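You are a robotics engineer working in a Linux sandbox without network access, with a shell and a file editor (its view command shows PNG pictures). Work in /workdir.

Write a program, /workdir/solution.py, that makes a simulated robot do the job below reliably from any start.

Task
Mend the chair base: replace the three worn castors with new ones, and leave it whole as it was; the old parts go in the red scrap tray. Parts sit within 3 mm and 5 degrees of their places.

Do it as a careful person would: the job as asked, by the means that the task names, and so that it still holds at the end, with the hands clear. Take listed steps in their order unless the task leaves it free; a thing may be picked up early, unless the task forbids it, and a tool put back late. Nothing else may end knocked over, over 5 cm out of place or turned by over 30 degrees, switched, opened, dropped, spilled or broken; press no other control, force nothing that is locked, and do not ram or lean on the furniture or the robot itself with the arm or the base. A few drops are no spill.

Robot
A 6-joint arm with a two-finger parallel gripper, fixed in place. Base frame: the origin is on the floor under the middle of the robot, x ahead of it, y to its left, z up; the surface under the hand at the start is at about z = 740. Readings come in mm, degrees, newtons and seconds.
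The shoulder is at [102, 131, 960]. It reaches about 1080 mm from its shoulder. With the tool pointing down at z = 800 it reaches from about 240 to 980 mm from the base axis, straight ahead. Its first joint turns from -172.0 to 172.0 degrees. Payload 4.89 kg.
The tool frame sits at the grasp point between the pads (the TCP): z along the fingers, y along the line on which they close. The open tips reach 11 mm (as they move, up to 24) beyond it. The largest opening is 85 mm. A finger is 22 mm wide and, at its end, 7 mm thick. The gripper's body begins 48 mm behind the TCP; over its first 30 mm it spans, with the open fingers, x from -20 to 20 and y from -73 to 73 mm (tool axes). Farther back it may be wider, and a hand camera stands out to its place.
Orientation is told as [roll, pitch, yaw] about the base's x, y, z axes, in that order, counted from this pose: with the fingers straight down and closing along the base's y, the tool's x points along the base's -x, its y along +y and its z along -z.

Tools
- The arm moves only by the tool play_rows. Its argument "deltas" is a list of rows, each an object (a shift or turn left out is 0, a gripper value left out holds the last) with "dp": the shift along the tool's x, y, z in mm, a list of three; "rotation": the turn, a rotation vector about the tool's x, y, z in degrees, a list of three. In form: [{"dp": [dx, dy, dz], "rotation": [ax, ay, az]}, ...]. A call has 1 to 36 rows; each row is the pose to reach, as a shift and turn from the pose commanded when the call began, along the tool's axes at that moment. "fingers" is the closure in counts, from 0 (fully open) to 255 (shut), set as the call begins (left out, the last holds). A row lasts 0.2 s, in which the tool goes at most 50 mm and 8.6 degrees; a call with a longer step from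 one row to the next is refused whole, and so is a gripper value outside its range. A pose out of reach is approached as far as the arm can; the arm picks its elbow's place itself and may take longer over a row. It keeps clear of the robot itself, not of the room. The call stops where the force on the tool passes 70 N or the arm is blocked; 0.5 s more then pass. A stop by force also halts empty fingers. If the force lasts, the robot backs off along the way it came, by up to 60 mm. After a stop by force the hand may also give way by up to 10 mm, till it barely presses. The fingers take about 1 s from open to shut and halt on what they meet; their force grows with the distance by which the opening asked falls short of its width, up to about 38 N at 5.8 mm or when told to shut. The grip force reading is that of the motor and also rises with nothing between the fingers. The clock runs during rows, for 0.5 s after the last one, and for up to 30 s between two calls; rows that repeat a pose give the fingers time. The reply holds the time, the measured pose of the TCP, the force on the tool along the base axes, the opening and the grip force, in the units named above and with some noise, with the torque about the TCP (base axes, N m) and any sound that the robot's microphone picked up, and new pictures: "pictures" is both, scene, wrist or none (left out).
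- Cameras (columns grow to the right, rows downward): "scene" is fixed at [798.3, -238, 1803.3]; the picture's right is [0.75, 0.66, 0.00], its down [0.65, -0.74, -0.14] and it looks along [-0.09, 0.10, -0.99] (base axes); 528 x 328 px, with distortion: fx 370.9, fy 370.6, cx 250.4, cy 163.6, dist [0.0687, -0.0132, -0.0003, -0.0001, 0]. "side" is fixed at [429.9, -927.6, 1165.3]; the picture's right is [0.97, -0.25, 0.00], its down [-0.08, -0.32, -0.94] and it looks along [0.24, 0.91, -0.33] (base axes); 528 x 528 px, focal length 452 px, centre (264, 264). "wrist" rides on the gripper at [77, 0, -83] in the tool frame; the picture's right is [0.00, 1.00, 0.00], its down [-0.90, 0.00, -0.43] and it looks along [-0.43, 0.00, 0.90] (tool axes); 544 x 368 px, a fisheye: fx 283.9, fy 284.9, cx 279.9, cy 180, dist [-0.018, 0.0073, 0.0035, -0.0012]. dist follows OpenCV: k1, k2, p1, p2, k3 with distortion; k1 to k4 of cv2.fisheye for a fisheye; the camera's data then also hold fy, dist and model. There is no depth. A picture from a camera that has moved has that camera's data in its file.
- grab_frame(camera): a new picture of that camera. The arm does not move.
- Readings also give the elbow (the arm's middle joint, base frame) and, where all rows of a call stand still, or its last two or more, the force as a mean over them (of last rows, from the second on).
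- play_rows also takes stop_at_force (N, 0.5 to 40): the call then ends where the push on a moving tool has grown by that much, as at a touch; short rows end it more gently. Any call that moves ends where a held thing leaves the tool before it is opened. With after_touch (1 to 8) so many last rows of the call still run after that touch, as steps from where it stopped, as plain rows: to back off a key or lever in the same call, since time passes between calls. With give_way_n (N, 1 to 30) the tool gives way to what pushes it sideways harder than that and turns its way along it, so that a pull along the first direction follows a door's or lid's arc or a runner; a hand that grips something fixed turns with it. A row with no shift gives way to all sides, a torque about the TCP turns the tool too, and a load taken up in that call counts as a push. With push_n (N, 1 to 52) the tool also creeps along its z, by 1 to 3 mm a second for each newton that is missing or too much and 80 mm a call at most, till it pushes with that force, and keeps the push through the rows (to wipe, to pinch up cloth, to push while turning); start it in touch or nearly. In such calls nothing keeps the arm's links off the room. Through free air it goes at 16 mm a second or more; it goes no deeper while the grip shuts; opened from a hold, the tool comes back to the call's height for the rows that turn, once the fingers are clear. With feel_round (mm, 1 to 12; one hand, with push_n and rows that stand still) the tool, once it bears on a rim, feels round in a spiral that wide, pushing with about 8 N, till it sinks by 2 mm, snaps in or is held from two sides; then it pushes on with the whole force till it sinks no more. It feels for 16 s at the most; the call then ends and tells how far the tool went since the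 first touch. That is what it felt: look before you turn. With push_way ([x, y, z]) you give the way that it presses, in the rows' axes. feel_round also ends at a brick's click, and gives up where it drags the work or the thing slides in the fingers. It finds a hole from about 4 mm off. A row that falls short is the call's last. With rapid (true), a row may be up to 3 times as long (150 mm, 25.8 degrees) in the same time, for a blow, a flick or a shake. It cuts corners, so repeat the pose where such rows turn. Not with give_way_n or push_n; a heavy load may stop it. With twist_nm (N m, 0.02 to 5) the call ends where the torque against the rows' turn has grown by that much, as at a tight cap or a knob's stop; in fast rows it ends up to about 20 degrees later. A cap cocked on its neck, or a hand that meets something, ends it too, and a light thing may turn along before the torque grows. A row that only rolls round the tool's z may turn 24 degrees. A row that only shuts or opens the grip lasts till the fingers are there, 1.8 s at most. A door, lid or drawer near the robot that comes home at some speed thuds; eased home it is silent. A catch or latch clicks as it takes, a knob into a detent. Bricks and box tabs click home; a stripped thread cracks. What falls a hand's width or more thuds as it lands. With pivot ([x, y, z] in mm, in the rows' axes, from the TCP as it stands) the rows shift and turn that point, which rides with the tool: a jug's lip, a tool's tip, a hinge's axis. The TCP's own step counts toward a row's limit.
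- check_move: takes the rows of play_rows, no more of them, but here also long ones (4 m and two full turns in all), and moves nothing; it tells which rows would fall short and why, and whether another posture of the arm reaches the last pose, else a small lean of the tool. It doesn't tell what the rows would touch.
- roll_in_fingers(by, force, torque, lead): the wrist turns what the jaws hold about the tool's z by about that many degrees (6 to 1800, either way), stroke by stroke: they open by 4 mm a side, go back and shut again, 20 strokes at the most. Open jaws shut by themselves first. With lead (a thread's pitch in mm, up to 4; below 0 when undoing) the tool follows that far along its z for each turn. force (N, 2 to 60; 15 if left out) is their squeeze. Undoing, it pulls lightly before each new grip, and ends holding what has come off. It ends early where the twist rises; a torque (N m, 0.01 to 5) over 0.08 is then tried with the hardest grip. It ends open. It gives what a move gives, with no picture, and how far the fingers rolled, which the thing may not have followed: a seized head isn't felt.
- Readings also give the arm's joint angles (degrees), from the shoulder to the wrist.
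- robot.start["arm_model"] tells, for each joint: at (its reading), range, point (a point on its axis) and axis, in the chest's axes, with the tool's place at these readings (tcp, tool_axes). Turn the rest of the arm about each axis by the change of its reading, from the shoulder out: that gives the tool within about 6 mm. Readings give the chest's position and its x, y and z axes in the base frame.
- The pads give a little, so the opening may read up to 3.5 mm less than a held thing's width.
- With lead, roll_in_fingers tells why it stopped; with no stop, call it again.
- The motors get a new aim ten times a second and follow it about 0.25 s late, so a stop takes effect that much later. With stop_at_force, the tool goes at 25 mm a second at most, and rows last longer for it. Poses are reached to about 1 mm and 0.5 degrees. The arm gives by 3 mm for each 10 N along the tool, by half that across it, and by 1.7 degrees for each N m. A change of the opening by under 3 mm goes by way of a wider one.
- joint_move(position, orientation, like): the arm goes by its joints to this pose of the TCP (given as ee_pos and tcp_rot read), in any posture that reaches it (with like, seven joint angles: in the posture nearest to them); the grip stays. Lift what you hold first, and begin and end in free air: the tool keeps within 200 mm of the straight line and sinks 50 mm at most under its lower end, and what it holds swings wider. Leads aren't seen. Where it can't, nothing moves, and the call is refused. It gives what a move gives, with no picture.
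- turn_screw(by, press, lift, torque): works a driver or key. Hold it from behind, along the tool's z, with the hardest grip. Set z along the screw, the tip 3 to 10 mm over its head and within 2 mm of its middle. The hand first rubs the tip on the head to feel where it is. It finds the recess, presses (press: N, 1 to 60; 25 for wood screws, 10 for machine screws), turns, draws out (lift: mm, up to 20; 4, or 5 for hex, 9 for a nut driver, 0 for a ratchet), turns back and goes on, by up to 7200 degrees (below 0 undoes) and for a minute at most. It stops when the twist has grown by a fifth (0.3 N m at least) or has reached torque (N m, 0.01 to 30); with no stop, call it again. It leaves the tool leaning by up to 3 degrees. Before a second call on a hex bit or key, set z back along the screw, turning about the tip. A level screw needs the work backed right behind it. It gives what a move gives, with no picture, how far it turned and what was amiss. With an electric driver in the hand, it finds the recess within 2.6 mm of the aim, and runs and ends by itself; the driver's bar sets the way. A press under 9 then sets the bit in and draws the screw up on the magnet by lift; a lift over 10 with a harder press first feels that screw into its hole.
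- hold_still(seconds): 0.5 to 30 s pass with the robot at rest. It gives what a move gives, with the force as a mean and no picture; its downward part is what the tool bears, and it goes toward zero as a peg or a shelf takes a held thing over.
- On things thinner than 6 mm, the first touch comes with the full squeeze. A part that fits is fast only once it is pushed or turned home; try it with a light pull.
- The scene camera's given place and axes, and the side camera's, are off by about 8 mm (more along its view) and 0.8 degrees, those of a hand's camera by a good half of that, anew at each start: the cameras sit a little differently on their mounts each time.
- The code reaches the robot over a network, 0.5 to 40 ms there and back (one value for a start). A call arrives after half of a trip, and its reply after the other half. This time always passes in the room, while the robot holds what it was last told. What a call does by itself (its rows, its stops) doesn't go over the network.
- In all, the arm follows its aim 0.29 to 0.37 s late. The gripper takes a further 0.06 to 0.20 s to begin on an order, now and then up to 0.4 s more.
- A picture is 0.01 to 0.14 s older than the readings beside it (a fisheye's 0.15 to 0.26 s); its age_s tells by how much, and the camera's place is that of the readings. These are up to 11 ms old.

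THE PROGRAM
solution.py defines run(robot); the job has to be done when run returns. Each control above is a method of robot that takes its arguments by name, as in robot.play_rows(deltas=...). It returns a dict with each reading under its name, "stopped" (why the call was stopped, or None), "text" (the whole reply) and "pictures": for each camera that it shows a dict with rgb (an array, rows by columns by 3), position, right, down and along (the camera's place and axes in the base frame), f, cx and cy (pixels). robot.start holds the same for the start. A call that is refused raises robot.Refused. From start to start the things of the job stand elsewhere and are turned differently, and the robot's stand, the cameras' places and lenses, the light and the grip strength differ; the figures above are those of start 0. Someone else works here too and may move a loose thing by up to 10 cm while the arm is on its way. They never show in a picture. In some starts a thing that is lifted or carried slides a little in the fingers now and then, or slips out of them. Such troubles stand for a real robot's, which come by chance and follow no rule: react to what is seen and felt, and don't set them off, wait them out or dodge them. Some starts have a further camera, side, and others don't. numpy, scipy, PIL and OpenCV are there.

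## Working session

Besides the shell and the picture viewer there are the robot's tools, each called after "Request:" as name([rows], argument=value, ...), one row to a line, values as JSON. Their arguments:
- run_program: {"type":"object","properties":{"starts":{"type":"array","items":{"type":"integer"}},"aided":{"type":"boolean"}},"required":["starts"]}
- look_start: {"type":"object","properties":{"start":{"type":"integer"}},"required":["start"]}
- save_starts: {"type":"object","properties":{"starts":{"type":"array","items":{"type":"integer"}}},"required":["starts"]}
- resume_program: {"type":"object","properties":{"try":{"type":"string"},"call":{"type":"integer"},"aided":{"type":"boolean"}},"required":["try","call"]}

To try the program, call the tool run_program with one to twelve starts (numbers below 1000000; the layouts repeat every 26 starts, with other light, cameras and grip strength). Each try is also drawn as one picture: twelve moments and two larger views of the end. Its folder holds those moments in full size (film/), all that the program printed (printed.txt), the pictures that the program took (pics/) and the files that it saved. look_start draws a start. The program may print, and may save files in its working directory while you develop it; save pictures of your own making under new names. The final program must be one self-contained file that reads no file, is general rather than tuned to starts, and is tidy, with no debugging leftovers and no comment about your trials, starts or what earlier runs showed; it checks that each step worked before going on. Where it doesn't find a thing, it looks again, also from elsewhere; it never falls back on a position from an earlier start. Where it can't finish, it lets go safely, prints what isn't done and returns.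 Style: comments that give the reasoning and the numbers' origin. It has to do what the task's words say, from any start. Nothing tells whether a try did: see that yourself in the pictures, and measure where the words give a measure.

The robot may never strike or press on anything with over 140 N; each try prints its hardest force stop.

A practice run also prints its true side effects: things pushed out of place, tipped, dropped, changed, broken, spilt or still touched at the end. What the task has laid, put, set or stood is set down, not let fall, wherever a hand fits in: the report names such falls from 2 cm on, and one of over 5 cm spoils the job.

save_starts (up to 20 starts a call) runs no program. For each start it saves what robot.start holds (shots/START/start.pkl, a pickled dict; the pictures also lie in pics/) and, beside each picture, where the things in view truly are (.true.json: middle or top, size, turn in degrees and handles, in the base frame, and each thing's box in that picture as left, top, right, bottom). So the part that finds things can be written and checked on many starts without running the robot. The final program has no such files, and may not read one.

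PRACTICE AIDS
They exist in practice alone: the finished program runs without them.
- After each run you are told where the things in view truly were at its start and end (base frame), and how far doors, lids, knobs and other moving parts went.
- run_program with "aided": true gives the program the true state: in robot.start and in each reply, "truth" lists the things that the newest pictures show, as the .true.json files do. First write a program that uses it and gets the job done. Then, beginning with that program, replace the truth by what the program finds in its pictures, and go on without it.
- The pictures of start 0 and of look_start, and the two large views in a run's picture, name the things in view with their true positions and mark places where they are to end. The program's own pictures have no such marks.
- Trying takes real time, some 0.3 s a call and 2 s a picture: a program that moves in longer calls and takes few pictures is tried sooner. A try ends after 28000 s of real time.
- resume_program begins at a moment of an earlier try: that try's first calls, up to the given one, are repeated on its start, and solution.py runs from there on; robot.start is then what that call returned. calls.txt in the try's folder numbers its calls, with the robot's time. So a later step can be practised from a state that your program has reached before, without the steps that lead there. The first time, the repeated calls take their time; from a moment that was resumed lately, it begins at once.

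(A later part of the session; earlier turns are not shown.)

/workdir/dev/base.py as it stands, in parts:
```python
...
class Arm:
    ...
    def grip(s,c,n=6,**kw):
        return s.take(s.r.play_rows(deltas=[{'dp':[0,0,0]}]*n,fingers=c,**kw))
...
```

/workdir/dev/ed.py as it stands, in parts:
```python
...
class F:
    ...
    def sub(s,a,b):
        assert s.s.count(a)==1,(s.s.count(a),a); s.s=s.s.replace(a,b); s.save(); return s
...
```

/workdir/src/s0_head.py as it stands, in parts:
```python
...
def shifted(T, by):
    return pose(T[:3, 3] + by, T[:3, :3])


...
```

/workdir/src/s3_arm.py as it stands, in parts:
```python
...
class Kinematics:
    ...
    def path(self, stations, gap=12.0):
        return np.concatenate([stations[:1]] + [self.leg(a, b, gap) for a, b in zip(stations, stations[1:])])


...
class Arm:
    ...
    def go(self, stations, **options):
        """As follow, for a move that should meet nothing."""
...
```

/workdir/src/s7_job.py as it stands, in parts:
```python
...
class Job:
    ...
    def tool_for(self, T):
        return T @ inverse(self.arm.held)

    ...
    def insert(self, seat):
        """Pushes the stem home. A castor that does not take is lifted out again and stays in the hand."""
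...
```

```bash
cd /workdir; cat src/s7_job.py; cat dev/wrap.py dev/build.sh dev/tr.sh dev/lib.py dev/ed.py
```

```text
# ---------------------------------------------------------------- the job

class Job:
    """Takes one castor after the other to where it belongs, and looks again after anything unexpected."""

    def __init__(self, robot):
        self.arm = Arm(robot)
        self.scene = Scene(self.arm)
        self.grip = None        # the grip last taken, as it was planned
        self.refits = 0
        self.dead_ends = []     # places from which no way was found to move a castor
        self.stale = True       # whether things may lie otherwise than they were last seen

    @property
    def holding(self):
        """The grip on the castor in the hand, as last measured; None for an empty hand."""
        return None if self.arm.held is None else self.grip._replace(tool=inverse(self.arm.held))

    def tool_for(self, T):
        return T @ inverse(self.arm.held)

    # ------------------------------------------------------------ moves

    def take(self, castor, plan, views):
        """Grasps a castor and brings it clear of its socket or of whatever lies round it."""
        arm, scene = self.arm, self.scene
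        planned = castor.pose @ plan.grip.tool
        arm.fingers(plan.opening)
        scene.travel(planned @ pose(-STAND_OFF * Z))
        if views:
            scene.confirm(castor, views)
        tool = castor.pose @ plan.grip.tool
        outside = tool @ pose(-STAND_OFF * Z)
        try:
            arm.go([outside, tool], speed=25, guard=5)
            arm.settle(tool)
            arm.fingers(0)
            if abs(arm.width - plan.grip.width) > 4:
                raise Trouble(f'the fingers closed to {arm.width:.0f} mm, not to {plan.grip.width} mm')
        except Trouble:
            scene.mishaps.append(tool)
            arm.fingers(plan.opening)
            arm.follow([outside], speed=25, guard=10)
            raise
        seated = scene.seat_of(castor) is not None
        scene.castors.remove(castor)
        scene.taken, self.grip = castor, plan.grip
        arm.held, arm.held_width = inverse(arm.pose) @ castor.pose, arm.width
        # A stem leaves its socket at about 10 N, and the fingers hold 35 N.
        if not arm.follow([T @ inverse(planned) @ arm.aim for T in plan.way_out], speed=25, guard=28 if seated else 10):
            scene.mishaps.append(tool)
            arm.follow([tool], speed=25, guard=10)
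            self.let_go()
            raise Trouble('a castor did not come free')

    def shove(self, castor, views, start, end, outcome):
        """Pushes a castor that no grip gets at into the open, with the shut fingertips."""
        arm, outside = self.arm, start @ pose(-STAND_OFF * Z)
        arm.fingers(0)
        self.scene.travel(outside)
        self.scene.confirm(castor, views)
        # A castor slides at under 1 N, so 5 N means that something is in the way.
        if arm.follow([start], speed=25, guard=5):
            arm.follow([end], speed=15, guard=5)
            arm.follow([start], speed=25, guard=8)
            castor.pose = outcome
        arm.follow([outside], speed=25, guard=8)
        self.scene.mishaps.append(start)
        self.stale = True

    def let_go(self, lies_at=None):
        """Opens a little and backs away along the hand's axis."""
        arm, castor = self.arm, self.scene.taken
        castor.pose = arm.pose @ arm.held if lies_at is None else lies_at
        self.scene.castors.append(castor)
        arm.held = None
        arm.fingers(self.grip.width + LET_GO)
        arm.follow([arm.aim @ pose(-STAND_OFF * Z)], speed=25, guard=8)

    def deliver(self, target, way_in):
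        """Brings the held castor to its target. One that has slid too far for that stays in the hand."""
        arm, scene = self.arm, self.scene
        hover, to_tray = shifted(target, HOVER * way_in), scene.in_tray(target[:3, 3])
        if to_tray:
            scene.travel(*(self.tool_for(shifted(hover, far * way_in)) for far in (50, 25, 0)))
            scene.confirm_tray()
        scene.travel(self.tool_for(hover))
        scene.measure_held()
        gaps, ways = Planner(scene, scene.taken).setting_down(target[None], self.holding)
        if gaps[0] < 1 or np.isinf(scene.strain(self.tool_for(target)[None])[0]):
            return
        hover = shifted(target, HOVER * ways[0])
        scene.travel(self.tool_for(hover))
        if scene.seat_of(Body(target, NEW_SHAPE)) is not None:
            self.insert(target)
        else:
            self.set_down(target, ways[0])
            if to_tray:
                scene.measure(scene.taken)

    def set_down(self, target, way_in):
        """Lowers the castor until it touches, and leaves it there."""
        arm, scene = self.arm, self.scene
        hover = arm.aim
        touched = not (arm.follow([self.tool_for(shifted(target, 6 * way_in / way_in[2]))], speed=25, guard=4)
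                       and arm.follow([self.tool_for(shifted(target, way_in)), self.tool_for(shifted(target, -10 * Z))],
                                      speed=8, guard=2.5))
        raised = apply(target, CASTOR_SKIN)[:, 2].min() > scene.table + TRAY_FLOOR + 5
        if (arm.pose @ arm.held)[2, 3] > target[2, 3] + 12 or not (touched or raised):
            scene.mishaps.append(self.tool_for(target))
            arm.follow([hover], speed=25, guard=10)
            raise Trouble('a castor did not meet the ground where it should')
        self.let_go()

    def insert(self, seat):
        """Pushes the stem home. A castor that does not take is lifted out again and stays in the hand."""
        arm = self.arm
        hover, above = arm.aim, self.tool_for(shifted(seat, (STEM_DEPTH + 6) * Z))
        arm.sounds.clear()
        if arm.follow([above], speed=25, guard=6):
            arm.settle(above)
            # The aim lies 5 mm beyond the seat, for the arm's give under the 14 N.
            arm.follow([shifted(arm.aim, -(STEM_DEPTH + 11) * Z)], speed=8, guard=14)
            if 'snap' not in arm.sounds:
                arm.feel_in(16)
            if 'snap' in arm.sounds and self.stays():
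                return self.let_go(seat)
        self.scene.mishaps.append(self.tool_for(seat))
        arm.go([shifted(arm.aim, (hover[2, 3] - arm.aim[2, 3]) * Z)], speed=25, guard=45)

    def stays(self):
        """A light pull of 3 N, a third of what draws a stem out, in steps that add 3 N at most."""
        arm = self.arm
        height = arm.pose[2, 3]
        while arm.force[2] > -3 and arm.pose[2, 3] < height + 4:
            arm.play([shifted(arm.aim, max(0.5, 0.15 * arm.force[2]) * Z)] * 2)
        return arm.force[2] <= -3

    # ------------------------------------------------------------ choices

    def plan_worn(self, castor, to_come):
        """Onto the tray's floor if there is room, else as low over it as can be, else aside to be taken anew."""
        planner = Planner(self.scene, castor, self.holding)
        # A grip that may swivel is only for a castor which lies so that no other gets at it.
        unsure = np.inf if self.scene.seat_of(castor) is not None else 0 if self.holding else 3
        for targets in [lambda: planner.packed(to_come), lambda: planner.tray_places(LYING),
                        *(functools.partial(planner.tray_places, LYING[:2], raised) for raised in (14, 28, 42)),
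                        planner.table_places]:
            plan = planner.plan(targets(), lambda grip: (
                0.6 * hides_stem(grip, self.arm.camera) if grip.cost < SURE else unsure))
            if plan:
                return plan
        return None

    def plan_new(self, castor):
        """Straight into a socket if that goes well, else by way of an open place on the table."""
        planner = Planner(self.scene, castor, self.holding)
        plans = [planner.plan(planner.free_seats(), lambda grip: (
            hides_stem(grip, self.arm.camera) if grip.cost < SURE else np.inf))]
        if plans[0] is None or plans[0].cost > 1.8:
            plans.append(planner.plan(planner.stopovers(), lambda grip: 0.6))
        return min(filter(None, plans), key=lambda plan: plan.cost, default=None)

    def most_urgent(self, loose):
        """The new castor to take next: one that is stuck, that filled sockets would fence in, or that is easy."""
        def cost(castor):
            plan = self.plan_new(castor)
            if plan is None:
                return -np.inf
            now, later = Planner(self.scene, castor), Planner(self.scene, castor)
            later.obstacles += [s for seat in later.free_seats()[0] for s in placed(CASTOR_BULK, seat)]
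            now, later = (min([cost for cost, *_ in planner.free_grasps()], default=5) for planner in (now, later))
            return plan.cost - 5 * (later - now)

        return min(loose, key=cost) if len(loose) > 1 else loose[0]

    def step(self):
        """Moves one castor; False if there is none left to move."""
        scene = self.scene
        # A castor for which twice no way was found is left where it is.
        movable = [c for c in scene.castors if sum(np.linalg.norm(c.place - p) < 15 for p in self.dead_ends) < 2]
        worn = [c for c in movable if c.worn and not scene.in_tray(c.place)]
        loose = [c for c in movable if not c.worn and scene.seat_of(c) is None]
        askew = [c for c in movable if not c.worn and c not in loose and not scene.sits_well(c)]
        if self.holding:
            castor = scene.taken
            castor.pose = self.arm.pose @ self.arm.held
        elif worn:
            castor = min(worn, key=lambda c: np.linalg.norm(c.place - scene.tray.place))
        elif loose and sum(scene.seat_of(c) is not None for c in scene.castors) < len(scene.seats):
            castor = self.most_urgent(loose)
        elif askew and self.refits < 2:
            castor = askew[0]
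            self.refits += 1
        else:
            return False
        views = [] if self.holding or scene.seat_of(castor) is not None else scene.measure(castor)
        plan = self.plan_worn(castor, sum(c is not castor for c in worn)) if castor.worn else self.plan_new(castor)
        if plan:
            if not self.holding:
                self.take(castor, plan, views)
            self.deliver(plan.target, plan.way_in)
        elif views and (stroke := Planner(scene, castor).shove()):
            self.shove(castor, views, *stroke)
        else:
            self.dead_ends.append(castor.place)
            raise Trouble('no way was found to move a castor')
        return True

    def work(self):
        """Goes on until a fresh look finds nothing left to do, or too much has gone wrong."""
        fresh, troubles = False, 0
        for _ in range(60):
            try:
                if self.stale:
                    self.scene.take_stock()
                    fresh, self.stale = True, False
                if self.step():
                    fresh = False
                elif fresh:
                    return
                else:
                    self.stale = True
            except Trouble as trouble:
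                print(f'Looking again: {trouble}.')
                self.stale, troubles = True, troubles + 1
                if troubles > 14:
                    return

    def put_aside(self):
        """Empties the hand over an open place on the table, or failing that just where it is."""
        arm, scene = self.arm, self.scene
        scene.taken.pose = arm.pose @ arm.held
        planner = Planner(scene, scene.taken, self.holding)
        plan = planner.plan(planner.table_places())
        with contextlib.suppress(Trouble):
            if plan:
                scene.travel(self.tool_for(shifted(plan.target, HOVER * Z)))
        with contextlib.suppress(Trouble):
            arm.follow([shifted(arm.aim, (scene.table - arm.aim[2, 3]) * Z)], speed=20, guard=3)
        if self.holding:
            self.let_go()

    def finish(self):
        """Leaves the hand empty and clear, and tells what is not done."""
        arm, scene = self.arm, self.scene
        try:
            if self.holding:
                self.put_aside()
            if arm.aim[2, 3] < scene.table + 200:
                scene.travel(*(shifted(arm.aim, rise * Z) for rise in (200, 120, 60)))
        except Trouble as trouble:
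            print(f'The hand may not be clear: {trouble}.')
        fitted_count = sum(not c.worn and scene.sits_well(c) for c in scene.castors)
        scrapped = sum(c.worn and scene.in_tray(c.place) for c in scene.castors) if scene.tray else 0
        if fitted_count < 5:
            print(f'Not done: {5 - fitted_count} of the five sockets lack a sound castor that sits well.')
        if scrapped < 3:
            print(f'Not done: {3 - scrapped} of the three worn castors are not in the scrap tray.')
        if fitted_count == 5 and scrapped == 3:
            print('Done: the base has five sound castors, and the three worn ones lie in the scrap tray.')


def run(robot):
    job = Job(robot)
    try:
        job.work()
    finally:
        job.finish()


import pickle, time, traceback
np.set_printoptions(precision=1, suppress=True, linewidth=160)
_LOG, _NOTES, _T0, _OUT = [], [], time.time(), open('trace.txt', 'w')
def say(*a): print('[%d %.0fs]' % (len(_LOG) - 1, time.time() - _T0), *a, file=_OUT, flush=True)
def tell(T):
    R = T[:3, :3]; return '%s yaw %.1f tilt %.1f lean %.1f' % ((T[:3, 3] - 17 * R[:, 2]).round(1), bearing(R[:, 0]), np.degrees(np.arccos(np.clip(R[2, 2], -1, 1))), np.degrees(np.arcsin(np.clip(R[2, 1], -1, 1))))
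def near(T):
    c = T[:3, 3] - 17 * T[:3, 2]
    ts = [t for t in (_LOG[-1].get('truth') or []) if 'castor' in t['name'] and 'rack' not in t['name'] and 'centre' in t]
    if not ts: return ''
    t = min(ts, key=lambda t: np.linalg.norm(t['centre'] - c)); return '| true d=%s yaw %s tilt %s' % (c - t['centre'], t.get('yaw'), t.get('tilt'))
class Recorder:
    def __init__(s, robot):
        s.r = robot; s.start = robot.start; s.Refused = robot.Refused; _LOG.append(robot.start)
    def __getattr__(s, name):
        def call(**kw):
            d = getattr(s.r, name)(**kw); d = dict(d); d['asked'] = (name, kw); _LOG.append(d)
            if 'feel_round' in kw: say('   FEEL', [l for l in d['text'].splitlines() if not l.startswith(('t:','ee_','tcp','joint','elbow','chest','grip','grasp','wrist','ft_'))])
            if d.get('stopped') or d.get('heard'): say('   stop:', 'guard' if 'as much as was asked' in str(d.get('stopped')) else d.get('stopped'), '| heard', d.get('heard'), 'at', d.get('ee_pos'), 'F', d.get('ft_force'), 'w', d.get('grip_width'))
            return d
        return call
def state(sc):
    b = lambda x: None if x is None else x.pose.copy()
    return dict(call=len(_LOG) - 1, base=b(sc.base), tray=b(sc.tray), rack=b(sc.rack), castors=[(c.pose.copy(), c.worn) for c in sc.castors], seats=list(sc.seats), bare=sc.bare,
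                top=None if sc.top is None else sc.top.corners, mishaps=list(sc.mishaps), taken=sc.taken and sc.taken.worn, mount=sc.arm.mount[0].copy(), held=sc.arm.held, tool=sc.arm.pose, aim=sc.arm.aim, width=sc.arm.width)
def hook(cls, name, after=None):
    f = getattr(cls, name)
    def g(self, *a, **k):
        sc = getattr(self, 'scene', self); st = state(sc); st['name'] = name; st['args'] = [x.pose.copy() if isinstance(x, Body) else x if isinstance(x, np.ndarray) else None for x in a]; _NOTES.append(st)
        try: r = f(self, *a, **k)
        except Trouble as t:
            say(name, 'TROUBLE', t); raise
        st['after'] = state(sc)
        if after: after(self, st, r, *a, **k)
        return r
    setattr(cls, name, g)
def _loose(sc, st, r, *a):
    say('stock: base', sc.base.place, 'mount', sc.arm.mount[0][:3, 3], 'tray', sc.tray.place, 'top', sc.top.low[:2], sc.top.high[:2], 'rack', sc.rack and sc.rack.place, 'bare', len(sc.bare))
    for c in sc.castors:
        if sc.seat_of(c) is None: say('   ', 'worn' if c.worn else 'new', tell(c.pose))
    say('    seated', [('W' if c.worn else 'N') + '%.1f/%.1f' % apart(c.pose, sc.seat_of(c)) for c in sc.castors if sc.seat_of(c) is not None])
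def _lean(T): return np.degrees(np.arccos(-T[2, 2]))
def _plan(j, st, p, c, *a):
    say('plan', c.place, 'none' if p is None else 'c%.1f g%.1f w%d/%s lean %.0f>%.0f out%d tilt>%.0f' % (p.cost, p.grip.cost, p.grip.width, p.opening, _lean(c.pose @ p.grip.tool), _lean(p.target @ p.grip.tool), len(p.way_out), np.degrees(np.arccos(min(p.target[2, 2], 1)))))
def _held(sc, st, r):
    c = sc.taken
    D = sc.arm.held @ inverse(st['held']); say('in hand: shift', sc.arm.held[:3, 3] - st['held'][:3, 3], 'turn', turn_of(D[:3, :3]), 'tip', apply(sc.arm.held, STEM_TIP) - apply(st['held'], STEM_TIP), 'merit %.2f' % r, tell(c.pose), near(c.pose))
hook(Scene, 'take_stock', _loose); hook(Scene, 'find_loose'); hook(Job, 'plan_new', _plan); hook(Job, 'plan_worn', _plan); hook(Job, 'deliver'); hook(Job, 'stays', lambda j, st, r: say('stays', r, j.arm.force)); hook(Scene, 'measure_held', _held); hook(Scene, 'confirm_tray')
hook(Scene, 'measure', lambda sc, st, r, c: say('measured', len(r), tell(c.pose), near(c.pose)))
hook(Scene, 'confirm', lambda sc, st, r, c, v: say('confirmed', tell(c.pose), near(c.pose)))
hook(Job, 'take', lambda j, st, r, c, p, v: say('taken', 'worn' if c.worn else 'new', 'c%.1f g%.1f' % (p.cost, p.grip.cost), 'w', j.arm.width, 'lean %.0f' % _lean(j.arm.pose)))
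hook(Job, 'let_go', lambda j, st, r, *a: say('let go', tell(st['tool'] @ st['held'])))
hook(Job, 'shove', lambda j, st, r, c, v, a, b, T: say('shoved', b[:3, 3] - a[:3, 3], 'lean %.0f' % _lean(a), 'expect', tell(T))); hook(Job, 'insert'); hook(Job, 'set_down')
for _n in ('check_seats',):
    if hasattr(Scene, _n): hook(Scene, _n)
_run = run
def run(robot):
    try: _run(Recorder(robot))
    except Exception: say(traceback.format_exc()); print(traceback.format_exc()[-600:])
    finally:
        say('end, robot time', [d['t'] for d in _LOG if 't' in d][-1], 'pictures', sum(bool(d.get('pictures')) for d in _LOG))
        pickle.dump(_LOG, open('log.pkl', 'wb')); pickle.dump(_NOTES, open('notes.pkl', 'wb'))
#!/bin/bash
# build.sh [extra dev file appended]
cd /workdir; cat src/s[0-9]*.py $1 > solution.py
#!/bin/bash
for r in "$@"; do echo "== $r"; grep -v "stop: guard | heard None" /workdir/runs/$r/trace.txt | grep -v "heard pop" | cut -c1-230; done
import glob as _g, sys, pickle, time, json
sys.path.insert(0,'/workdir/dev')
for _f in sorted(_g.glob('/workdir/src/s[0-9]*.py')): exec(compile(open(_f).read(),_f,'exec'))
from sheet import sheet,gam
np.set_printoptions(precision=2,suppress=True,linewidth=160)
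def tcp(d): return pose(d['ee_pos'],Rotation.from_euler('xyz',d['tcp_rot'],degrees=True).as_matrix()@Arm.DOWN)
def draw(v,solids,others=(),s=2,im=None,reach=2):
    if im is None: im=cv2.resize(gam(np.asarray(v.lens['rgb'])[:,:,::-1]),None,fx=s,fy=s,interpolation=cv2.INTER_CUBIC)
    p,n,t=outline(v,solids,others)
    if len(p):
        off,cl=edges(v,p,n,t,reach)
        for q,o,c in zip(v.pixels(p),off,cl): cv2.circle(im,(int((q[0]+.5)*s),int((q[1]+.5)*s)),1 if s>1.5 else 0,(0,255,0) if abs(o)<1 and c>.15 else (0,0,255),-1)
    return im
class Fake:
    class Refused(Exception): pass
    def __init__(s,start): s.start=start
def shot(i): return pickle.load(open(f'/workdir/shots/{i}/start.pkl','rb'))
def load(run):
    L=pickle.load(open(f'/workdir/runs/{run}/log.pkl','rb')); arm=Arm(Fake(L[0])); V=[]
    for n,d in enumerate(L[1:],1):
        if 'ee_pos' in d: arm.read(d)
        elif 'wrist' in d.get('pictures',{}):
            v=View(d['pictures']['wrist'],arm.mount,placed(finger_shapes(round(arm.width))+PALM,arm.pose)); v.tool=arm.pose; v.width=arm.width; v.truth=d.get('truth'); v.call=n; V.append(v)
    return L,arm,V
def tell(T):
    R=T[:3,:3]; return '%s yaw %.0f tilt %.1f lean %.0f'%((T[:3,3]-16.5*R[:,2]).round(1),bearing(R[:,0]),np.degrees(np.arccos(R[2,2])),np.degrees(np.arcsin(R[2,1])))
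def latest(start): return sorted(_g.glob(f'/workdir/runs/*_start{start}'))[-1].split('/')[-1]
def notes(run): return pickle.load(open(f'/workdir/runs/{run}/log.pkl','rb')),pickle.load(open(f'/workdir/runs/{run}/notes.pkl','rb'))
def restore(L,st):
    arm=Arm(Fake(L[0])); sc=Scene(arm); arm.mount[0]=st['mount']; arm.held=st['held']; arm.pose=st['tool']; arm.aim=st['aim']; arm.width=st['width']
    sc.base=Body(st['base'],BASE_SHAPE); sc.tray=None if st['tray'] is None else Body(st['tray'],TRAY_SHAPE,TRAY_BULK); sc.rack=None if st['rack'] is None else Body(st['rack'],RACK_SHAPE)
    sc.castors=[Body(T,WORN_SHAPE if w else NEW_SHAPE,CASTOR_BULK) for T,w in st['castors']]; sc.seats=st['seats']; sc.bare=st['bare']; sc.worn_count=3; sc.mishaps=st.get('mishaps',[])
    if st.get('top') is not None: sc.top=Solid(st['top'])
    if st.get('held') is not None: sc.taken=Body(st['tool']@st['held'],WORN_SHAPE if st.get('taken') else NEW_SHAPE,CASTOR_BULK)
    return sc
def view_at(L,n,sc,held=None):
    d=next(d for d in L[n::-1] if 'ee_pos' in d); T=tcp(d)
    v=View(L[n]['pictures']['wrist'],sc.arm.mount,placed(finger_shapes(round(d['grip_width']))+PALM+([] if held is None else placed(CASTOR_BULK,held)),T)); v.tool=T; v.width=d['grip_width']; v.truth=L[n].get('truth'); v.call=n
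    v.white=table_colour(v,sc.base); return v
def views_between(L,a,b,sc,held=None): return [view_at(L,n,sc,held) for n in range(a+1,b+1) if 'wrist' in (L[n].get('pictures') or {})]
import sys
class F:
    def __init__(s,name):
        import glob
        s.p=(glob.glob(f'/workdir/src/{name}*.py') or [f'/workdir/dev/{name}.py'])[0]; s.s=open(s.p).read()
    def sub(s,a,b):
        assert s.s.count(a)==1,(s.s.count(a),a); s.s=s.s.replace(a,b); s.save(); return s
    def cut(s,a,b,new):
        i=s.s.index(a); j=s.s.index(b,i) if b else len(s.s); s.s=s.s[:i]+new+s.s[j:]; s.save(); return s
    def save(s): open(s.p,'w').write(s.s)
```

```bash
cd /workdir; cp -r src src_bak3; python3 - <<'E'
import sys; sys.path.insert(0,'dev')
from ed import F
F('s7').sub("""        self.scene.mishaps.append(self.tool_for(seat))
        arm.go([shifted(arm.aim, (hover[2, 3] - arm.aim[2, 3]) * Z)], speed=25, guard=45)""","""        self.scene.mishaps.append(self.tool_for(seat))
        # Each failure makes this grip less trusted, until the castor is laid down and taken anew.
        self.grip = self.grip._replace(cost=self.grip.cost + 0.45)
        arm.go([shifted(arm.aim, (hover[2, 3] - arm.aim[2, 3]) * Z)], speed=25, guard=38)""")
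E
dev/tr.sh 015_start6 | cut -c1-200 | head -90
```

```text
== 015_start6
[19 154s] stock: base [654.5 -34.6 739.9] mount [ 2.6 -0.5 -3.6] tray [567.3 264.  739.9] top [ 360.5 -445.6] [981.5 574.4] rack [ 450.2 -229.6  739.9] bare 485
[19 155s]     new [470.7 -78.5 763.1] yaw -67.9 tilt 89.9 lean -89.7
[19 155s]     new [ 765.2 -390.4  778.1] yaw -119.5 tilt 145.5 lean -0.0
[19 155s]     new [ 425.5 -198.2  782.6] yaw 178.5 tilt 17.7 lean 0.4
[19 155s]     seated ['N0.6/0.0', 'W0.8/0.0', 'W0.4/0.0', 'W0.7/0.0', 'N0.9/0.1']
[19 216s] plan [579.7 212.  879.8] c0.6 g0.0 w46/66 lean 20>22 out1 tilt>42
[27 250s] taken worn c0.6 g0.0 w 46.3 lean 20
[32 266s] in hand: shift [ 1.2 -0.4 -0.2] turn [ 0.   1.4 -0.2] tip [ 2.4 -0.5 -1.1] merit 0.71 [565.4 265.6 817. ] yaw -45.7 tilt 43.7 lean -0.2 | true d=[-0.6 -0.4  1. ] yaw -46.0 tilt 42
[38 283s] let go [564.1 267.6 767.3] yaw -45.9 tilt 42.6 lean 0.0
[43 295s] measured 2 [564.2 267.9 766.9] yaw -46.3 tilt 42.1 lean 0.1 | true d=[ 0.2 -0.1  0.9] yaw -46.0 tilt 42
[43 307s] plan [414.4 -17.1 879.7] c0.4 g0.1 w46/66 lean 20>22 out1 tilt>42
[49 330s] taken worn c0.4 g0.1 w 46.3 lean 20
[56 351s] in hand: shift [ 0.9  0.1 -0.6] turn [-0.  -0.5 -0.1] tip [ 0.5 -0.  -0.3] merit 0.70 [517.4 211.6 815.9] yaw -23.3 tilt 41.7 lean -0.2 | true d=[-0.6 -0.4  1.9] yaw -23.0 tilt 42
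[63 373s] let go [517.1 211.6 767.5] yaw -23.6 tilt 42.3 lean 0.2
[67 382s] measured 2 [517.3 211.5 767.2] yaw -23.7 tilt 41.9 lean 0.3 | true d=[ 0.3 -0.5  1.2] yaw -23.0 tilt 42
[67 389s] plan [ 580.6 -245.4  878.8] c0.3 g0.0 w46/66 lean 20>22 out1 tilt>42
[75 416s] taken worn c0.3 g0.0 w 45.7 lean 21
[80 431s] in hand: shift [ 0.6  0.4 -1.1] turn [-0.1  1.2  0.1] tip [ 1.7  0.6 -1.9] merit 0.61 [621.9 304.6 817. ] yaw -91.2 tilt 43.3 lean 0.1 | true d=[-1.1 -0.4  2. ] yaw -91.0 tilt 42
[86 446s] let go [622.3 305.3 768. ] yaw -91.4 tilt 42.4 lean 0.2
[93 473s] measured 3 [622.6 305.4 766.9] yaw -91.8 tilt 42.1 lean 0.6 | true d=[-0.4 -0.6  0.9] yaw -91.0 tilt 42
[93 477s] plan [486.5 -72.1 763.2] c4.6 g1.0 w54/74 lean 30>30 out2 tilt>90
[93 481s] plan [ 760.5 -398.8  764.1] c2.8 g0.1 w46/66 lean 16>59 out1 tilt>71
[93 483s] plan [ 430.6 -198.2  798.8] c0.2 g0.1 w46/66 lean 2>20 out1 tilt>0
[97 501s] measured 2 [ 426.2 -196.8  784.8] yaw 179.1 tilt 16.6 lean -0.4 | true d=[0.2 0.2 0.8] yaw 179.0 tilt 18
[97 501s] plan [ 431.1 -197.   801.1] c0.2 g0.0 w46/66 lean 3>20 out2 tilt>0
[101 509s] confirmed [ 425.9 -196.6  784.7] yaw 178.7 tilt 17.7 lean 0.1 | true d=[-0.1  0.4  0.7] yaw 179.0 tilt 18
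[106 521s] taken new c0.2 g0.0 w 46.2 lean 2
[108 529s] in hand: shift [-0.9  0.7  0.7] turn [-0.2  0.5  0.3] tip [-0.5  1.1  0.4] merit 0.83 [414.  -15.2 911.7] yaw -90.3 tilt 0.6 lean -0.4 | true d=[-0.  -0.2  0.7] yaw -90.0 tilt 1
[113 546s]    stop: guard | heard snap at [414.7, -17.3, 880.3] F [0.4, 1.5, 0.4] w 46.2
[114 548s] stays True [ 0.5 -0.7 -4.4]
[116 552s] let go [414.5 -16.8 862. ] yaw -89.9 tilt 0.5 lean 0.0
[116 559s] plan [486.5 -72.1 763.2] c4.6 g1.0 w54/74 lean 30>30 out2 tilt>90
[116 569s] plan [ 760.5 -398.8  764.1] c2.7 g0.1 w46/66 lean 16>59 out1 tilt>71
[123 591s] measured 2 [ 765.  -390.   779.1] yaw -119.4 tilt 146.0 lean -0.4 | true d=[-0.   0.   1.1] yaw -119.0 tilt 146
[123 594s] plan [ 760.5 -398.3  765. ] c2.7 g0.1 w46/66 lean 16>59 out1 tilt>71
[127 603s] confirmed [ 764.8 -389.9  779.1] yaw -120.3 tilt 146.1 lean -0.7 | true d=[-0.2  0.1  1.1] yaw -119.0 tilt 146
[132 616s] taken new c2.7 g0.1 w 46.0 lean 16
[135 628s] in hand: shift [ 1.2 -0.3  0.4] turn [-0.  -0.5  0.2] tip [ 1.6 -0.5  0.1] merit 0.78 [ 680.  -350.9  814. ] yaw 31.5 tilt 71.3 lean -0.5 | true d=[-0.   0.1  1. ] yaw 29.0 tilt 70
[140 644s] let go [ 680.5 -351.1  765.5] yaw 31.2 tilt 70.7 lean -0.4
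[140 651s] plan [486.5 -72.1 763.2] c4.7 g1.2 w54/74 lean 15>15 out2 tilt>90
[140 655s] plan [ 666.6 -359.1  771.1] c0.6 g0.1 w46/66 lean 21>50 out1 tilt>0
[145 673s] measured 2 [ 679.4 -351.   764.3] yaw 28.3 tilt 71.3 lean 0.4 | true d=[-0.6  1.   0.3] yaw 30.0 tilt 71
[145 675s] plan [ 665.4 -359.   769.7] c0.7 g0.1 w46/66 lean 21>50 out1 tilt>0
[149 685s] confirmed [ 679.8 -351.1  764.7] yaw 27.5 tilt 70.9 lean 0.8 | true d=[-0.2  0.9  0.7] yaw 30.0 tilt 71
[154 700s] taken new c0.7 g0.1 w 45.9 lean 21
[158 716s] in hand: shift [-0.2  0.4  0.4] turn [0.1 1.6 0.6] tip [ 0.5  0.9 -1.2] merit 0.80 [579.2 211.3 911.5] yaw -90.5 tilt 1.9 lean -0.6 | true d=[ 0.2 -0.7  0.5] yaw -90.0 tilt 1
[163 734s]    stop: None | heard snap at [580.4, 204.4, 884.0] F [-0.2, 1.8, 11.7] w 45.9
[171 745s] stays True [ 1.4 -0.4 -3.8]
[173 750s] let go [580.2 210.9 862.1] yaw -89.8 tilt 0.4 lean -0.3
[177 762s] measured 2 [470.3 -77.8 763.2] yaw -69.7 tilt 89.7 lean -89.4 | true d=[-0.7 -0.8  0.2] yaw 109.0 tilt 90
[177 766s] plan [486.2 -72.  763.3] c4.6 g1.0 w54/74 lean 30>30 out2 tilt>90
[182 782s] confirmed [470.5 -77.9 763.9] yaw -69.6 tilt 91.5 lean -88.4 | true d=[-0.5 -0.9  0.9] yaw 109.0 tilt 90
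[185 791s] take TROUBLE a move was cut short: stopped in row 16: the force on the tool changed by as much as was asked; the commanded pose now lies on the row's line, as far along as the tool got
[197 838s] stock: base [654.5 -34.6 739.9] mount [ 2.6 -0.5 -3.6] tray [567.3 264.2 739.9] top [ 360.5 -445.6] [981.5 574.4] rack [ 449.2 -229.4  739.9] bare 413
[197 838s]     new [473.9 -77.7 762.9] yaw -74.8 tilt 88.9 lean -87.3
[197 838s]     worn [563.6 268.4 767.7] yaw -44.8 tilt 41.8 lean -1.4
[197 838s]     worn [515.1 212.7 768. ] yaw -24.5 tilt 36.4 lean 0.7
[197 838s]     worn [622.7 306.3 767.5] yaw -91.4 tilt 41.3 lean 0.0
[197 838s]     seated ['N1.1/0.5', 'N0.7/0.6', 'N0.5/0.3', 'N0.8/0.0']
[201 855s] measured 2 [474. -78. 763.] yaw -74.1 tilt 89.5 lean -89.2 | true d=[-1.  0.  0.] yaw 105.0 tilt 90
[201 858s] plan [490.3 -73.3 763.2] c5.1 g1.2 w54/74 lean 14>15 out2 tilt>90
[205 868s] confirmed [474.1 -78.  763. ] yaw -73.8 tilt 89.8 lean -89.5 | true d=[-0.9  0.   0. ] yaw 105.0 tilt 90
[214 887s] let go [474.2 -77.4 764. ] yaw -73.8 tilt 89.9 lean -89.9
[214 887s] take TROUBLE a castor did not come free
[225 922s] stock: base [654.5 -34.6 739.9] mount [ 2.6 -0.5 -3.6] tray [567.4 263.9 739.9] top [ 360.5 -445.6] [981.5 574.4] rack [ 449.1 -232.5  739.9] bare 417
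[225 922s]     worn [563.  267.7 768.5] yaw -43.0 tilt 42.0 lean -3.4
[225 922s]     worn [515.8 212.4 768.3] yaw -23.5 tilt 39.3 lean 0.1
[225 922s]     worn [622.7 306.2 767. ] yaw -91.4 tilt 41.0 lean -0.2
[225 922s]     new [474.3 -78.2 762.3] yaw -73.9 tilt 88.5 lean -88.1
[225 922s]     seated ['N1.1/0.5', 'N0.6/0.8', 'N0.4/0.8', 'N1.2/0.1']
[229 937s] measured 2 [473.8 -78.3 763.6] yaw -73.2 tilt 89.9 lean -89.1 | true d=[-1.2 -1.3  0.6] yaw 104.0 tilt 90
[229 940s] plan [490.  -73.3 763.6] c5.8 g1.0 w54/74 lean 44>45 out2 tilt>90
[233 951s] confirmed [474.1 -78.3 764.4] yaw -72.4 tilt 91.9 lean -87.7 | true d=[-0.9 -1.3  1.4] yaw 104.0 tilt 90
[236 959s] take TROUBLE a move was cut short: stopped in row 16: the force on the tool changed by as much as was asked; the commanded pose now lies on the row's line, as far along as the tool got
[254 1015s] stock: base [654.5 -34.6 739.9] mount [ 2.6 -0.5 -3.6] tray [567.5 264.  739.9] top [ 360.5 -445.6] [981.5 574.4] rack [ 448.7 -232.3  739.9] bare 413
[254 1015s]     worn [562.6 267.1 768.6] yaw -37.0 tilt 43.3 lean -8.9
[254 1015s]     worn [515.3 212.8 768.4] yaw -23.9 tilt 36.4 lean 0.6
[254 1015s]     worn [622.8 306.2 767.7] yaw -91.0 tilt 41.2 lean -0.4
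[254 1015s]     new [474.7 -77.4 763. ] yaw -76.7 tilt 89.4 lean -89.4
[254 1015s]     seated ['N1.0/0.6', 'N0.4/0.6', 'N0.4/0.6', 'N0.9/0.2']
[258 1028s] measured 2 [474.7 -77.5 763. ] yaw -75.3 tilt 89.6 lean -89.5 | true d=[-0.3 -0.5  0. ] yaw 102.0 tilt 90
[258 1032s] plan [491.1 -73.2 763.2] c5.9 g1.2 w54/74 lean 15>15 out2 tilt>90
[261 1042s] confirmed [474.8 -77.3 763.1] yaw -75.5 tilt 89.8 lean -89.6 | true d=[-0.2 -0.3  0.1] yaw 102.0 tilt 90
[266 1057s] taken new c5.9 g1.2 w 54.1 lean 15
[270 1076s] in hand: shift [ 1.   0.5 -0.2] turn [-0.1  0.4  0. ] tip [ 0.9  0.5 -0.6] merit 0.55 [ 714.  -195.6  812. ] yaw -179.5 tilt 90.3 lean -89.3 | true d=[-1.   0.4 -0. ] yaw -2.0 tilt 90
[276 1095s] let go [ 714.8 -197.6  763.4] yaw -179.6 tilt 90.1 lean -89.8
[280 1105s] measured 2 [ 715.9 -197.6  763. ] yaw -2.1 tilt 89.7 lean 89.4 | true d=[-0.1  0.4 -0. ] yaw -2.0 tilt 90
[280 1106s] plan [ 715.3 -214.6  763.1] c1.5 g0.7 w60/80 lean 40>50 out1 tilt>0
[284 1115s] confirmed [ 715.7 -197.5  763.4] yaw -2.3 tilt 89.8 lean 89.8 | true d=[-0.3  0.5  0.4] yaw -2.0 tilt 90
```

```bash
cd /workdir; cat dev/h6.py | head -80; echo ------; cat dev/h2.py; echo -----; cat dev/h3.py
```

```text
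from h5 import *
R={**pickle.load(open('h0.pkl','rb')),**pickle.load(open('h1.pkl','rb'))}
def bad(T,d):
    e,a=err(T,d); return np.linalg.norm(e)>2.8 or abs(a)>3
for name in next(iter(R.values())):
  print(name,'oracle bad',[k for k in sorted(R) if all(bad(f[2],D[k]) for f in R[k][name])])
  for lab,sc in (('share',lambda s,n:s),('sum.2',lambda s,n:(s-.2)*n/110),('sum.35',lambda s,n:(s-.35)*n/110)):
    for pen in ((.004,.007),(.002,.003)):
        B=[];E=[]
        for k in sorted(R):
            d=D[k]; was=centred(d); T=max(R[k][name],key=lambda f:sc(f[0],f[1])-np.dot(apart(f[2],was),pen))[2]
            if bad(T,d): B.append(k)
            e,a=err(T,d); E.append((np.linalg.norm(e),abs(a)))
        print('  ',lab,pen,B,np.percentile(E,[50,90],axis=0).T.ravel().round(1))
------
# builds in-hand test set
from lib import *
from scipy.optimize import least_squares
D=[]
for run in sorted(r.split('/')[-1] for r in _g.glob('/workdir/runs/01[3-9]_*')+_g.glob('/workdir/runs/02*')) if 0 else sys.argv[1:]:
    try: L,N=notes(run)
    except Exception as e: print(run,e); continue
    for st in N:
        if st['name']!='measure_held' or st.get('held') is None: continue
        sc=restore(L,st); n=st['call']+1
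        if n>=len(L) or not L[n].get('truth'): continue
        v=view_at(L,n,sc); was=st['tool']@st['held']; c=was[:3,3]-17*was[:3,2]
        t=min([t for t in L[n]['truth'] if 'castor' in t['name'] and 'rack' not in t['name'] and 'centre' in t],key=lambda t:np.linalg.norm(t['centre']-c))
        oth=in_line(sc.solids(),[v],was[:3,3])
        D.append(dict(run=run,n=n,pic=v.lens,mount=sc.arm.mount[0],hand=[(s.corners,s.tone,s.faces) for s in v.hand],white=v.white,tool=st['tool'],was=was,t=t,worn='worn' in t['name'],others=[(s.corners,s.tone,s.faces) for s in oth],width=st['width']))
print(len(D)); pickle.dump(D,open('held.pkl','wb'))
-----
from lib import *
D=pickle.load(open('held.pkl','rb'))
def case(d):
    v=View(d['pic'],[d['mount']],[Solid(*s) for s in d['hand']]); v.white=d['white']
    return v,[Solid(*s) for s in d['others']],Body(d['was'].copy(),WORN_SHAPE if d['worn'] else NEW_SHAPE)
def err(T,d):
    return T[:3,3]-17*T[:3,2]-d['t']['centre']-(0,0,.5),np.degrees(np.arccos(min(T[2,2],1)))-d['t']['tilt']
if __name__=='__main__':
    part=int(sys.argv[1]); out={}
    for k,d in enumerate(D):
        if k%2!=part: continue
        v,o,c=case(d); m=find_held(c,v,d['tool'],o); out[k]=(c.pose,m)
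    pickle.dump(out,open(f'h{part}.pkl','wb'))
```

```bash
cd /workdir; cat dev/h5.py; cat dev/h4.py; cat dev/h1.py; cat dev/p4.py; cat dev/top.py; cat dev/p1.py
```

```text
from h3 import *
def fine(tone,hub):
    s=castor_shape(tone,hub); a=np.linspace(184.7,355.3,5)
    hood=[Solid(lathe([(29.4,-22.8),(29.4,22.8),(27,-22.8),(27,22.8)],axis=1,sides=4,arc=(a[k],a[k+1])),tone) for k in range(4)]
    return s[:2]+hood+s[3:]
FN,FW=fine(Solid.DARK,5),fine(Solid.PALE,23)
def centred(d):
    # across faces or hood lips: closing axis aligned, centred
    H=inverse(d['tool'])@d['was']; R=H[:3,:3]; k=np.argmax(abs(R[1]))
    if abs(R[1,k])>0.99 and abs(d['width']-(60,46,0)[k])<2.5:
        a=R[:,k]*np.sign(R[1,k]); H=pose(H[:3,3]*(1,0,1),turn(np.degrees(np.cross(a,Y)))@R)
    return d['tool']@H
def find_held2(castor, view, tool, others, yplay=1.0, base=0.25, pen=(0.004,0.007)):
    was, axes = castor.pose, tool[:3, :3]
    slides = box(np.arange(-16, 16.1, 1), [-.8,0,.8], np.arange(-16, 16.1, 1.6)) @ axes.T
    soft = cv2.GaussianBlur(view.channels, (0, 0), 1.0) / view.level
    slopes = np.dstack(np.gradient(soft, axis=(1, 0)))
    tries = []
    for swivel in range(-28, 29, 4):
        castor.pose = nudged(was, np.r_[0, 0, 0, swivel * axes[:, 1]])
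        p, normal, tone = outline(view, castor.solids(), others, 5.0)
        if len(p) > 20:
            slope = view.sample(slopes, view.pixels(p + slides[:, None]))
            across = slope[..., :2] * normal[:, :1] + slope[..., 2:] * normal[:, 1:]
            across = np.where(tone == Solid.DARK, across[..., 0], abs(across[..., 1]))
            score = (np.tanh(across / 0.04)-0.15).sum(1)
            tries.append((score.max(), shifted(castor.pose, slides[score.argmax()])))
    found = []
    for T in [was] + [T for _, T in sorted(tries, key=lambda pair: -pair[0])[:6]]:
        castor.pose = T
        fit([castor], [view], others, (3, 2, 2), np.array([5,yplay,5,.3,8,.3]), axes=axes)
        sh,n=support(castor, [view], others)
        found.append((sh,n,castor.pose))
    return found
if __name__=='__main__':
    part=int(sys.argv[1]); out={}
    for k,d in enumerate(D):
        if k%2!=part or d['worn']: continue
        out[k]={}
        for name,shape,oth in (('coarse',NEW_SHAPE,1),('fine',FN,1),('fine-noothers',FN,0)):
            v,o,c=case(d); c.shape=shape; c.pose=centred(d); out[k][name]=find_held2(c,v,d['tool'],o if oth else [])
    pickle.dump(out,open(f'h{part}.pkl','wb'))
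from h3 import *
R={**pickle.load(open('h0.pkl','rb')),**pickle.load(open('h1.pkl','rb'))}; ims=[];lab=[]; E=[]
for k,d in enumerate(D):
    T,m=R[k]; e,a=err(T,d); E.append((d['worn'],np.linalg.norm(e),abs(a),m))
    if (np.linalg.norm(e)>2.8 or abs(a)>3) and (not d['worn'] or np.linalg.norm(e)>4 or abs(a)>6):
        e0,a0=err(d['was'],d); print(k,d['run'],d['n'],'W' if d['worn'] else 'N','w%.0f'%d['width'],'tilt',d['t']['tilt'],'prior',e0.round(0),'%.0f'%a0,'fit',e.round(1),'%.1f m%.2f'%(a,m))
        v,o,c=case(d); c.pose=T; ims.append(draw(v,c.solids(),o,s=1.6)[100:,210:690]); lab.append(k)
E=np.array(E)
for w in (0,1): print('worn' if w else 'new',(E[:,0]==w).sum(),'pct50/90',np.percentile(E[E[:,0]==w,1:3],[50,90],axis=0).T.ravel().round(1))
sheet(ims[:15],'a.png',5,lab)
from lib import *
run=sys.argv[1]; L,N=notes(run); ims=[]; lab=[]
for st in N:
    if st['name']=='measure_held' and 'after' in st and st['after']['call'] in map(int,sys.argv[2:]):
        sc=restore(L,st['after']); n=st['after']['call']; v=view_at(L,n,sc); c=sc.taken
        t=min([t for t in L[n]['truth'] if 'castor' in t['name'] and 'centre' in t and 'rack' not in t['name']],key=lambda t:np.linalg.norm(t['centre']-c.place))
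        print(n,tell(c.pose),t['centre'],t['yaw'],t.get('tilt'),'held',sc.arm.held[:3,3],'stemdir',-sc.arm.held[:3,2])
        im=draw(v,c.solids(),in_line(sc.solids(),[v],c.place),s=2.5); ims.append(im[200:920,330:1100]); lab.append(n)
sheet(ims,'a.png',3,lab)
from top import *
cases=[(6,-1,(455,-82)),(7,1,(786,191)),(10,1,(678,-223)),(11,1,(895,-365))]
ims=[]
for i,sign,xy in cases:
    sc=truth_scene(i,sign); sc.castors=[c for c in sc.castors if not c.worn]; j=job_for(sc)
    c=min(sc.castors,key=lambda c:np.linalg.norm(c.place[:2]-xy))
    sc.castors=[k for k in sc.castors if k is c or sc.seat_of(k) is not None]
    for n in range(3):
        t0=time.time(); P=Planner(sc,c); s=P.shove()
        if s is None: print(i,'none',time.time()-t0); break
        d=s[1][:3,3]-s[0][:3,3]; print(i,'merit %.1f'%P.merit,d,'lean %.0f'%lean(s[0]),'%.1fs'%(time.time()-t0))
        ims.append(top(sc,s=0.6,extra=placed(finger_shapes(0)+PALM,s[0])+placed(finger_shapes(0)[:1],s[1])+placed(CASTOR_BULK,P.after)))
        c.pose=P.after; p=j.plan_new(c); print('   then',say(c,p))
        if p: break
sheet(ims,'a.png',4,list(range(len(ims))))
from p1 import *
def top(sc,extra=(),s=0.55,half=(330,470),pts=()):
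    R=turn((bearing(sc.seats[0][:3,0])+90)*Z); hub=sc.base.place
    im=np.full((int(2*half[1]*s),int(2*half[0]*s),3),225,np.uint8)
    px=lambda p:(((np.asarray(p)-hub)@R)[...,:2]*(s,-s)+(half[0]*s,half[1]*s)).astype(np.int32)
    def dr(solids,col,fill=True):
        for so in solids:
            h=cv2.convexHull(px(so.corners))
            if fill: cv2.fillConvexPoly(im,h,col)
            cv2.polylines(im,[h],True,(0,0,0) if fill else col,1)
    if sc.tray: dr(sc.tray.solids(),(90,90,230))
    if sc.rack: dr(sc.rack.solids(),(110,180,220))
    for c in sc.castors:
        if sc.seat_of(c) is None: dr(sorted(c.solids(),key=lambda s:s.middle[2]),(170,170,170) if c.worn else (110,110,110))
    dr(sc.base.solids(),(200,60,0),False)
    for c in sc.castors:
        if sc.seat_of(c) is not None: dr(c.obstacles()[:1],(0,160,0),False)
    dr(extra,(255,0,255),False)
    for p in pts: cv2.circle(im,tuple(map(int,px(p))),1,(0,120,0),-1)
    for c in sc.castors:
        if sc.seat_of(c) is None and not c.worn: cv2.putText(im,'%.0f'%np.degrees(np.arccos(c.pose[2,2])),tuple(map(int,px(c.place)+(16,14))),0,.4,(0,0,200),1)
    return im
if __name__=='__main__':
    ids=list(map(int,sys.argv[1:])); sheet([top(truth_scene(i)) for i in ids],'a.png',5,ids)
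from lib import *
import glob
def truth_scene(i,sign=1):
    T={}
    for f in glob.glob(f'/workdir/shots/{i}/pics/*.true.json'):
        for t in json.load(open(f))['things']:
            if 'centre' in t: T[(t['name'],tuple(t['centre']))]=t
    arm=Arm(Fake(shot(i))); sc=Scene(arm)
    seated=[t for t in T.values() if t['name'] in('castor','worn castor') and t['centre'][2]>840]
    hub=np.mean([t['centre'] for t in seated],0)+18*heading(seated[0]['yaw']); hub[2]=740
    d=np.array(seated[0]['centre'])+18*heading(seated[0]['yaw'])-hub
    sc.base=Body(pose(hub,turn(bearing(d)*Z)),BASE_SHAPE)
    for t in seated: sc.castors.append(Body(pose(np.array(t['centre'])+17.5*Z,turn(t['yaw']*Z)),WORN_SHAPE if 'worn' in t['name'] else NEW_SHAPE,CASTOR_BULK))
    sc.seats=[c.pose for c in sc.castors]
    for t in T.values():
        if t['name']=='red scrap tray': sc.tray=Body(pose((*t['centre'][:2],740),turn(t['yaw']*Z)),TRAY_SHAPE,TRAY_BULK)
        if t['name']=='castor rack': sc.rack=Body(pose((*t['centre'][:2],740),turn((t['yaw']+90)*Z)),RACK_SHAPE)
        if t['name']=='castor' and t['centre'][2]<840:
            if t['tilt']==90: R=lying(0,t['yaw'],90*sign)
            elif t['tilt']==43: R=lying(40.8,t['yaw']+sign*13.4,16*sign); R=turn((t['yaw']-bearing(R[:,0]))*Z)@R
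            else: R=lying(t['tilt'],t['yaw']+(180 if t['tilt']>90 else 0))
            sc.castors.append(Body(pose(np.array(t['centre'])+16.5*R[:,2]+.7*Z,R),NEW_SHAPE,CASTOR_BULK))
    v=View(shot(i)['pictures']['scene']); v.white=table_colour(v,sc.base); hid=sc.base.solids(); gr=plane(hub,660,6,740); top=Solid(box([-350,350],[-500,500],[-900,900])).at(pose(hub))
    if sc.tray is None: sc.tray=find_block([v],gr,top,hid,is_red,TRAY,TRAY_SHAPE,TRAY_BULK)
    if sc.rack is None: sc.rack=find_block([v],gr,top,hid,is_wood,RACK,RACK_SHAPE,None)
    g=plane((0,0),420,24,0).reshape(-1,3); g=g[(abs(g[:,1])<220)&(g[:,0]<350)]
    sc.bare=apply(pose(hub,turn(seated[0]['yaw']*Z)),g)
    sc.top=Solid(box([-295,328],[-410,610],[-900,900])).at(pose(hub,turn((seated[0]['yaw']+90)*Z)))
    return sc
def lean(T): return np.degrees(np.arccos(-T[2,2]))
def say(c,p): return 'none' if p is None else 'c%.1f w%d/%d lean %.0f>%.0f out%d tilt>%.0f'%(p.cost,p.grip.width,p.opening,lean(c.pose@p.grip.tool),lean(p.target@p.grip.tool),len(p.way_out),np.degrees(np.arccos(p.target[2,2])))
def job_for(sc):
    j=Job(Fake(sc.arm.robot.start)); j.arm=sc.arm; j.scene=sc; return j
if __name__=='__main__':
  for i in map(int,sys.argv[2:]):
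    sc=truth_scene(i,int(sys.argv[1])); j=job_for(sc); t0=time.time()
    sc.castors=[c for c in sc.castors if not c.worn]; print(i)
    for step in range(9):
        loose=[c for c in sc.castors if not c.worn and sc.seat_of(c) is None]
        if not loose: break
        t0=time.time(); c=j.most_urgent(loose); p=j.plan_new(c)
        if not p: print('    STUCK',[(np.degrees(np.arccos(c.pose[2,2])).round(),c.place.round()) for c in loose]); break
        if p.cost>1.2 or p.target[2,2]<.99: print('    tilt %3.0f r %3.0f:'%(np.degrees(np.arccos(c.pose[2,2])),np.linalg.norm((c.place-sc.base.place)[:2])),say(c,p),'g%.1f'%p.grip.cost,'%.1fs'%(time.time()-t0),flush=True)
        c.pose=p.target
```

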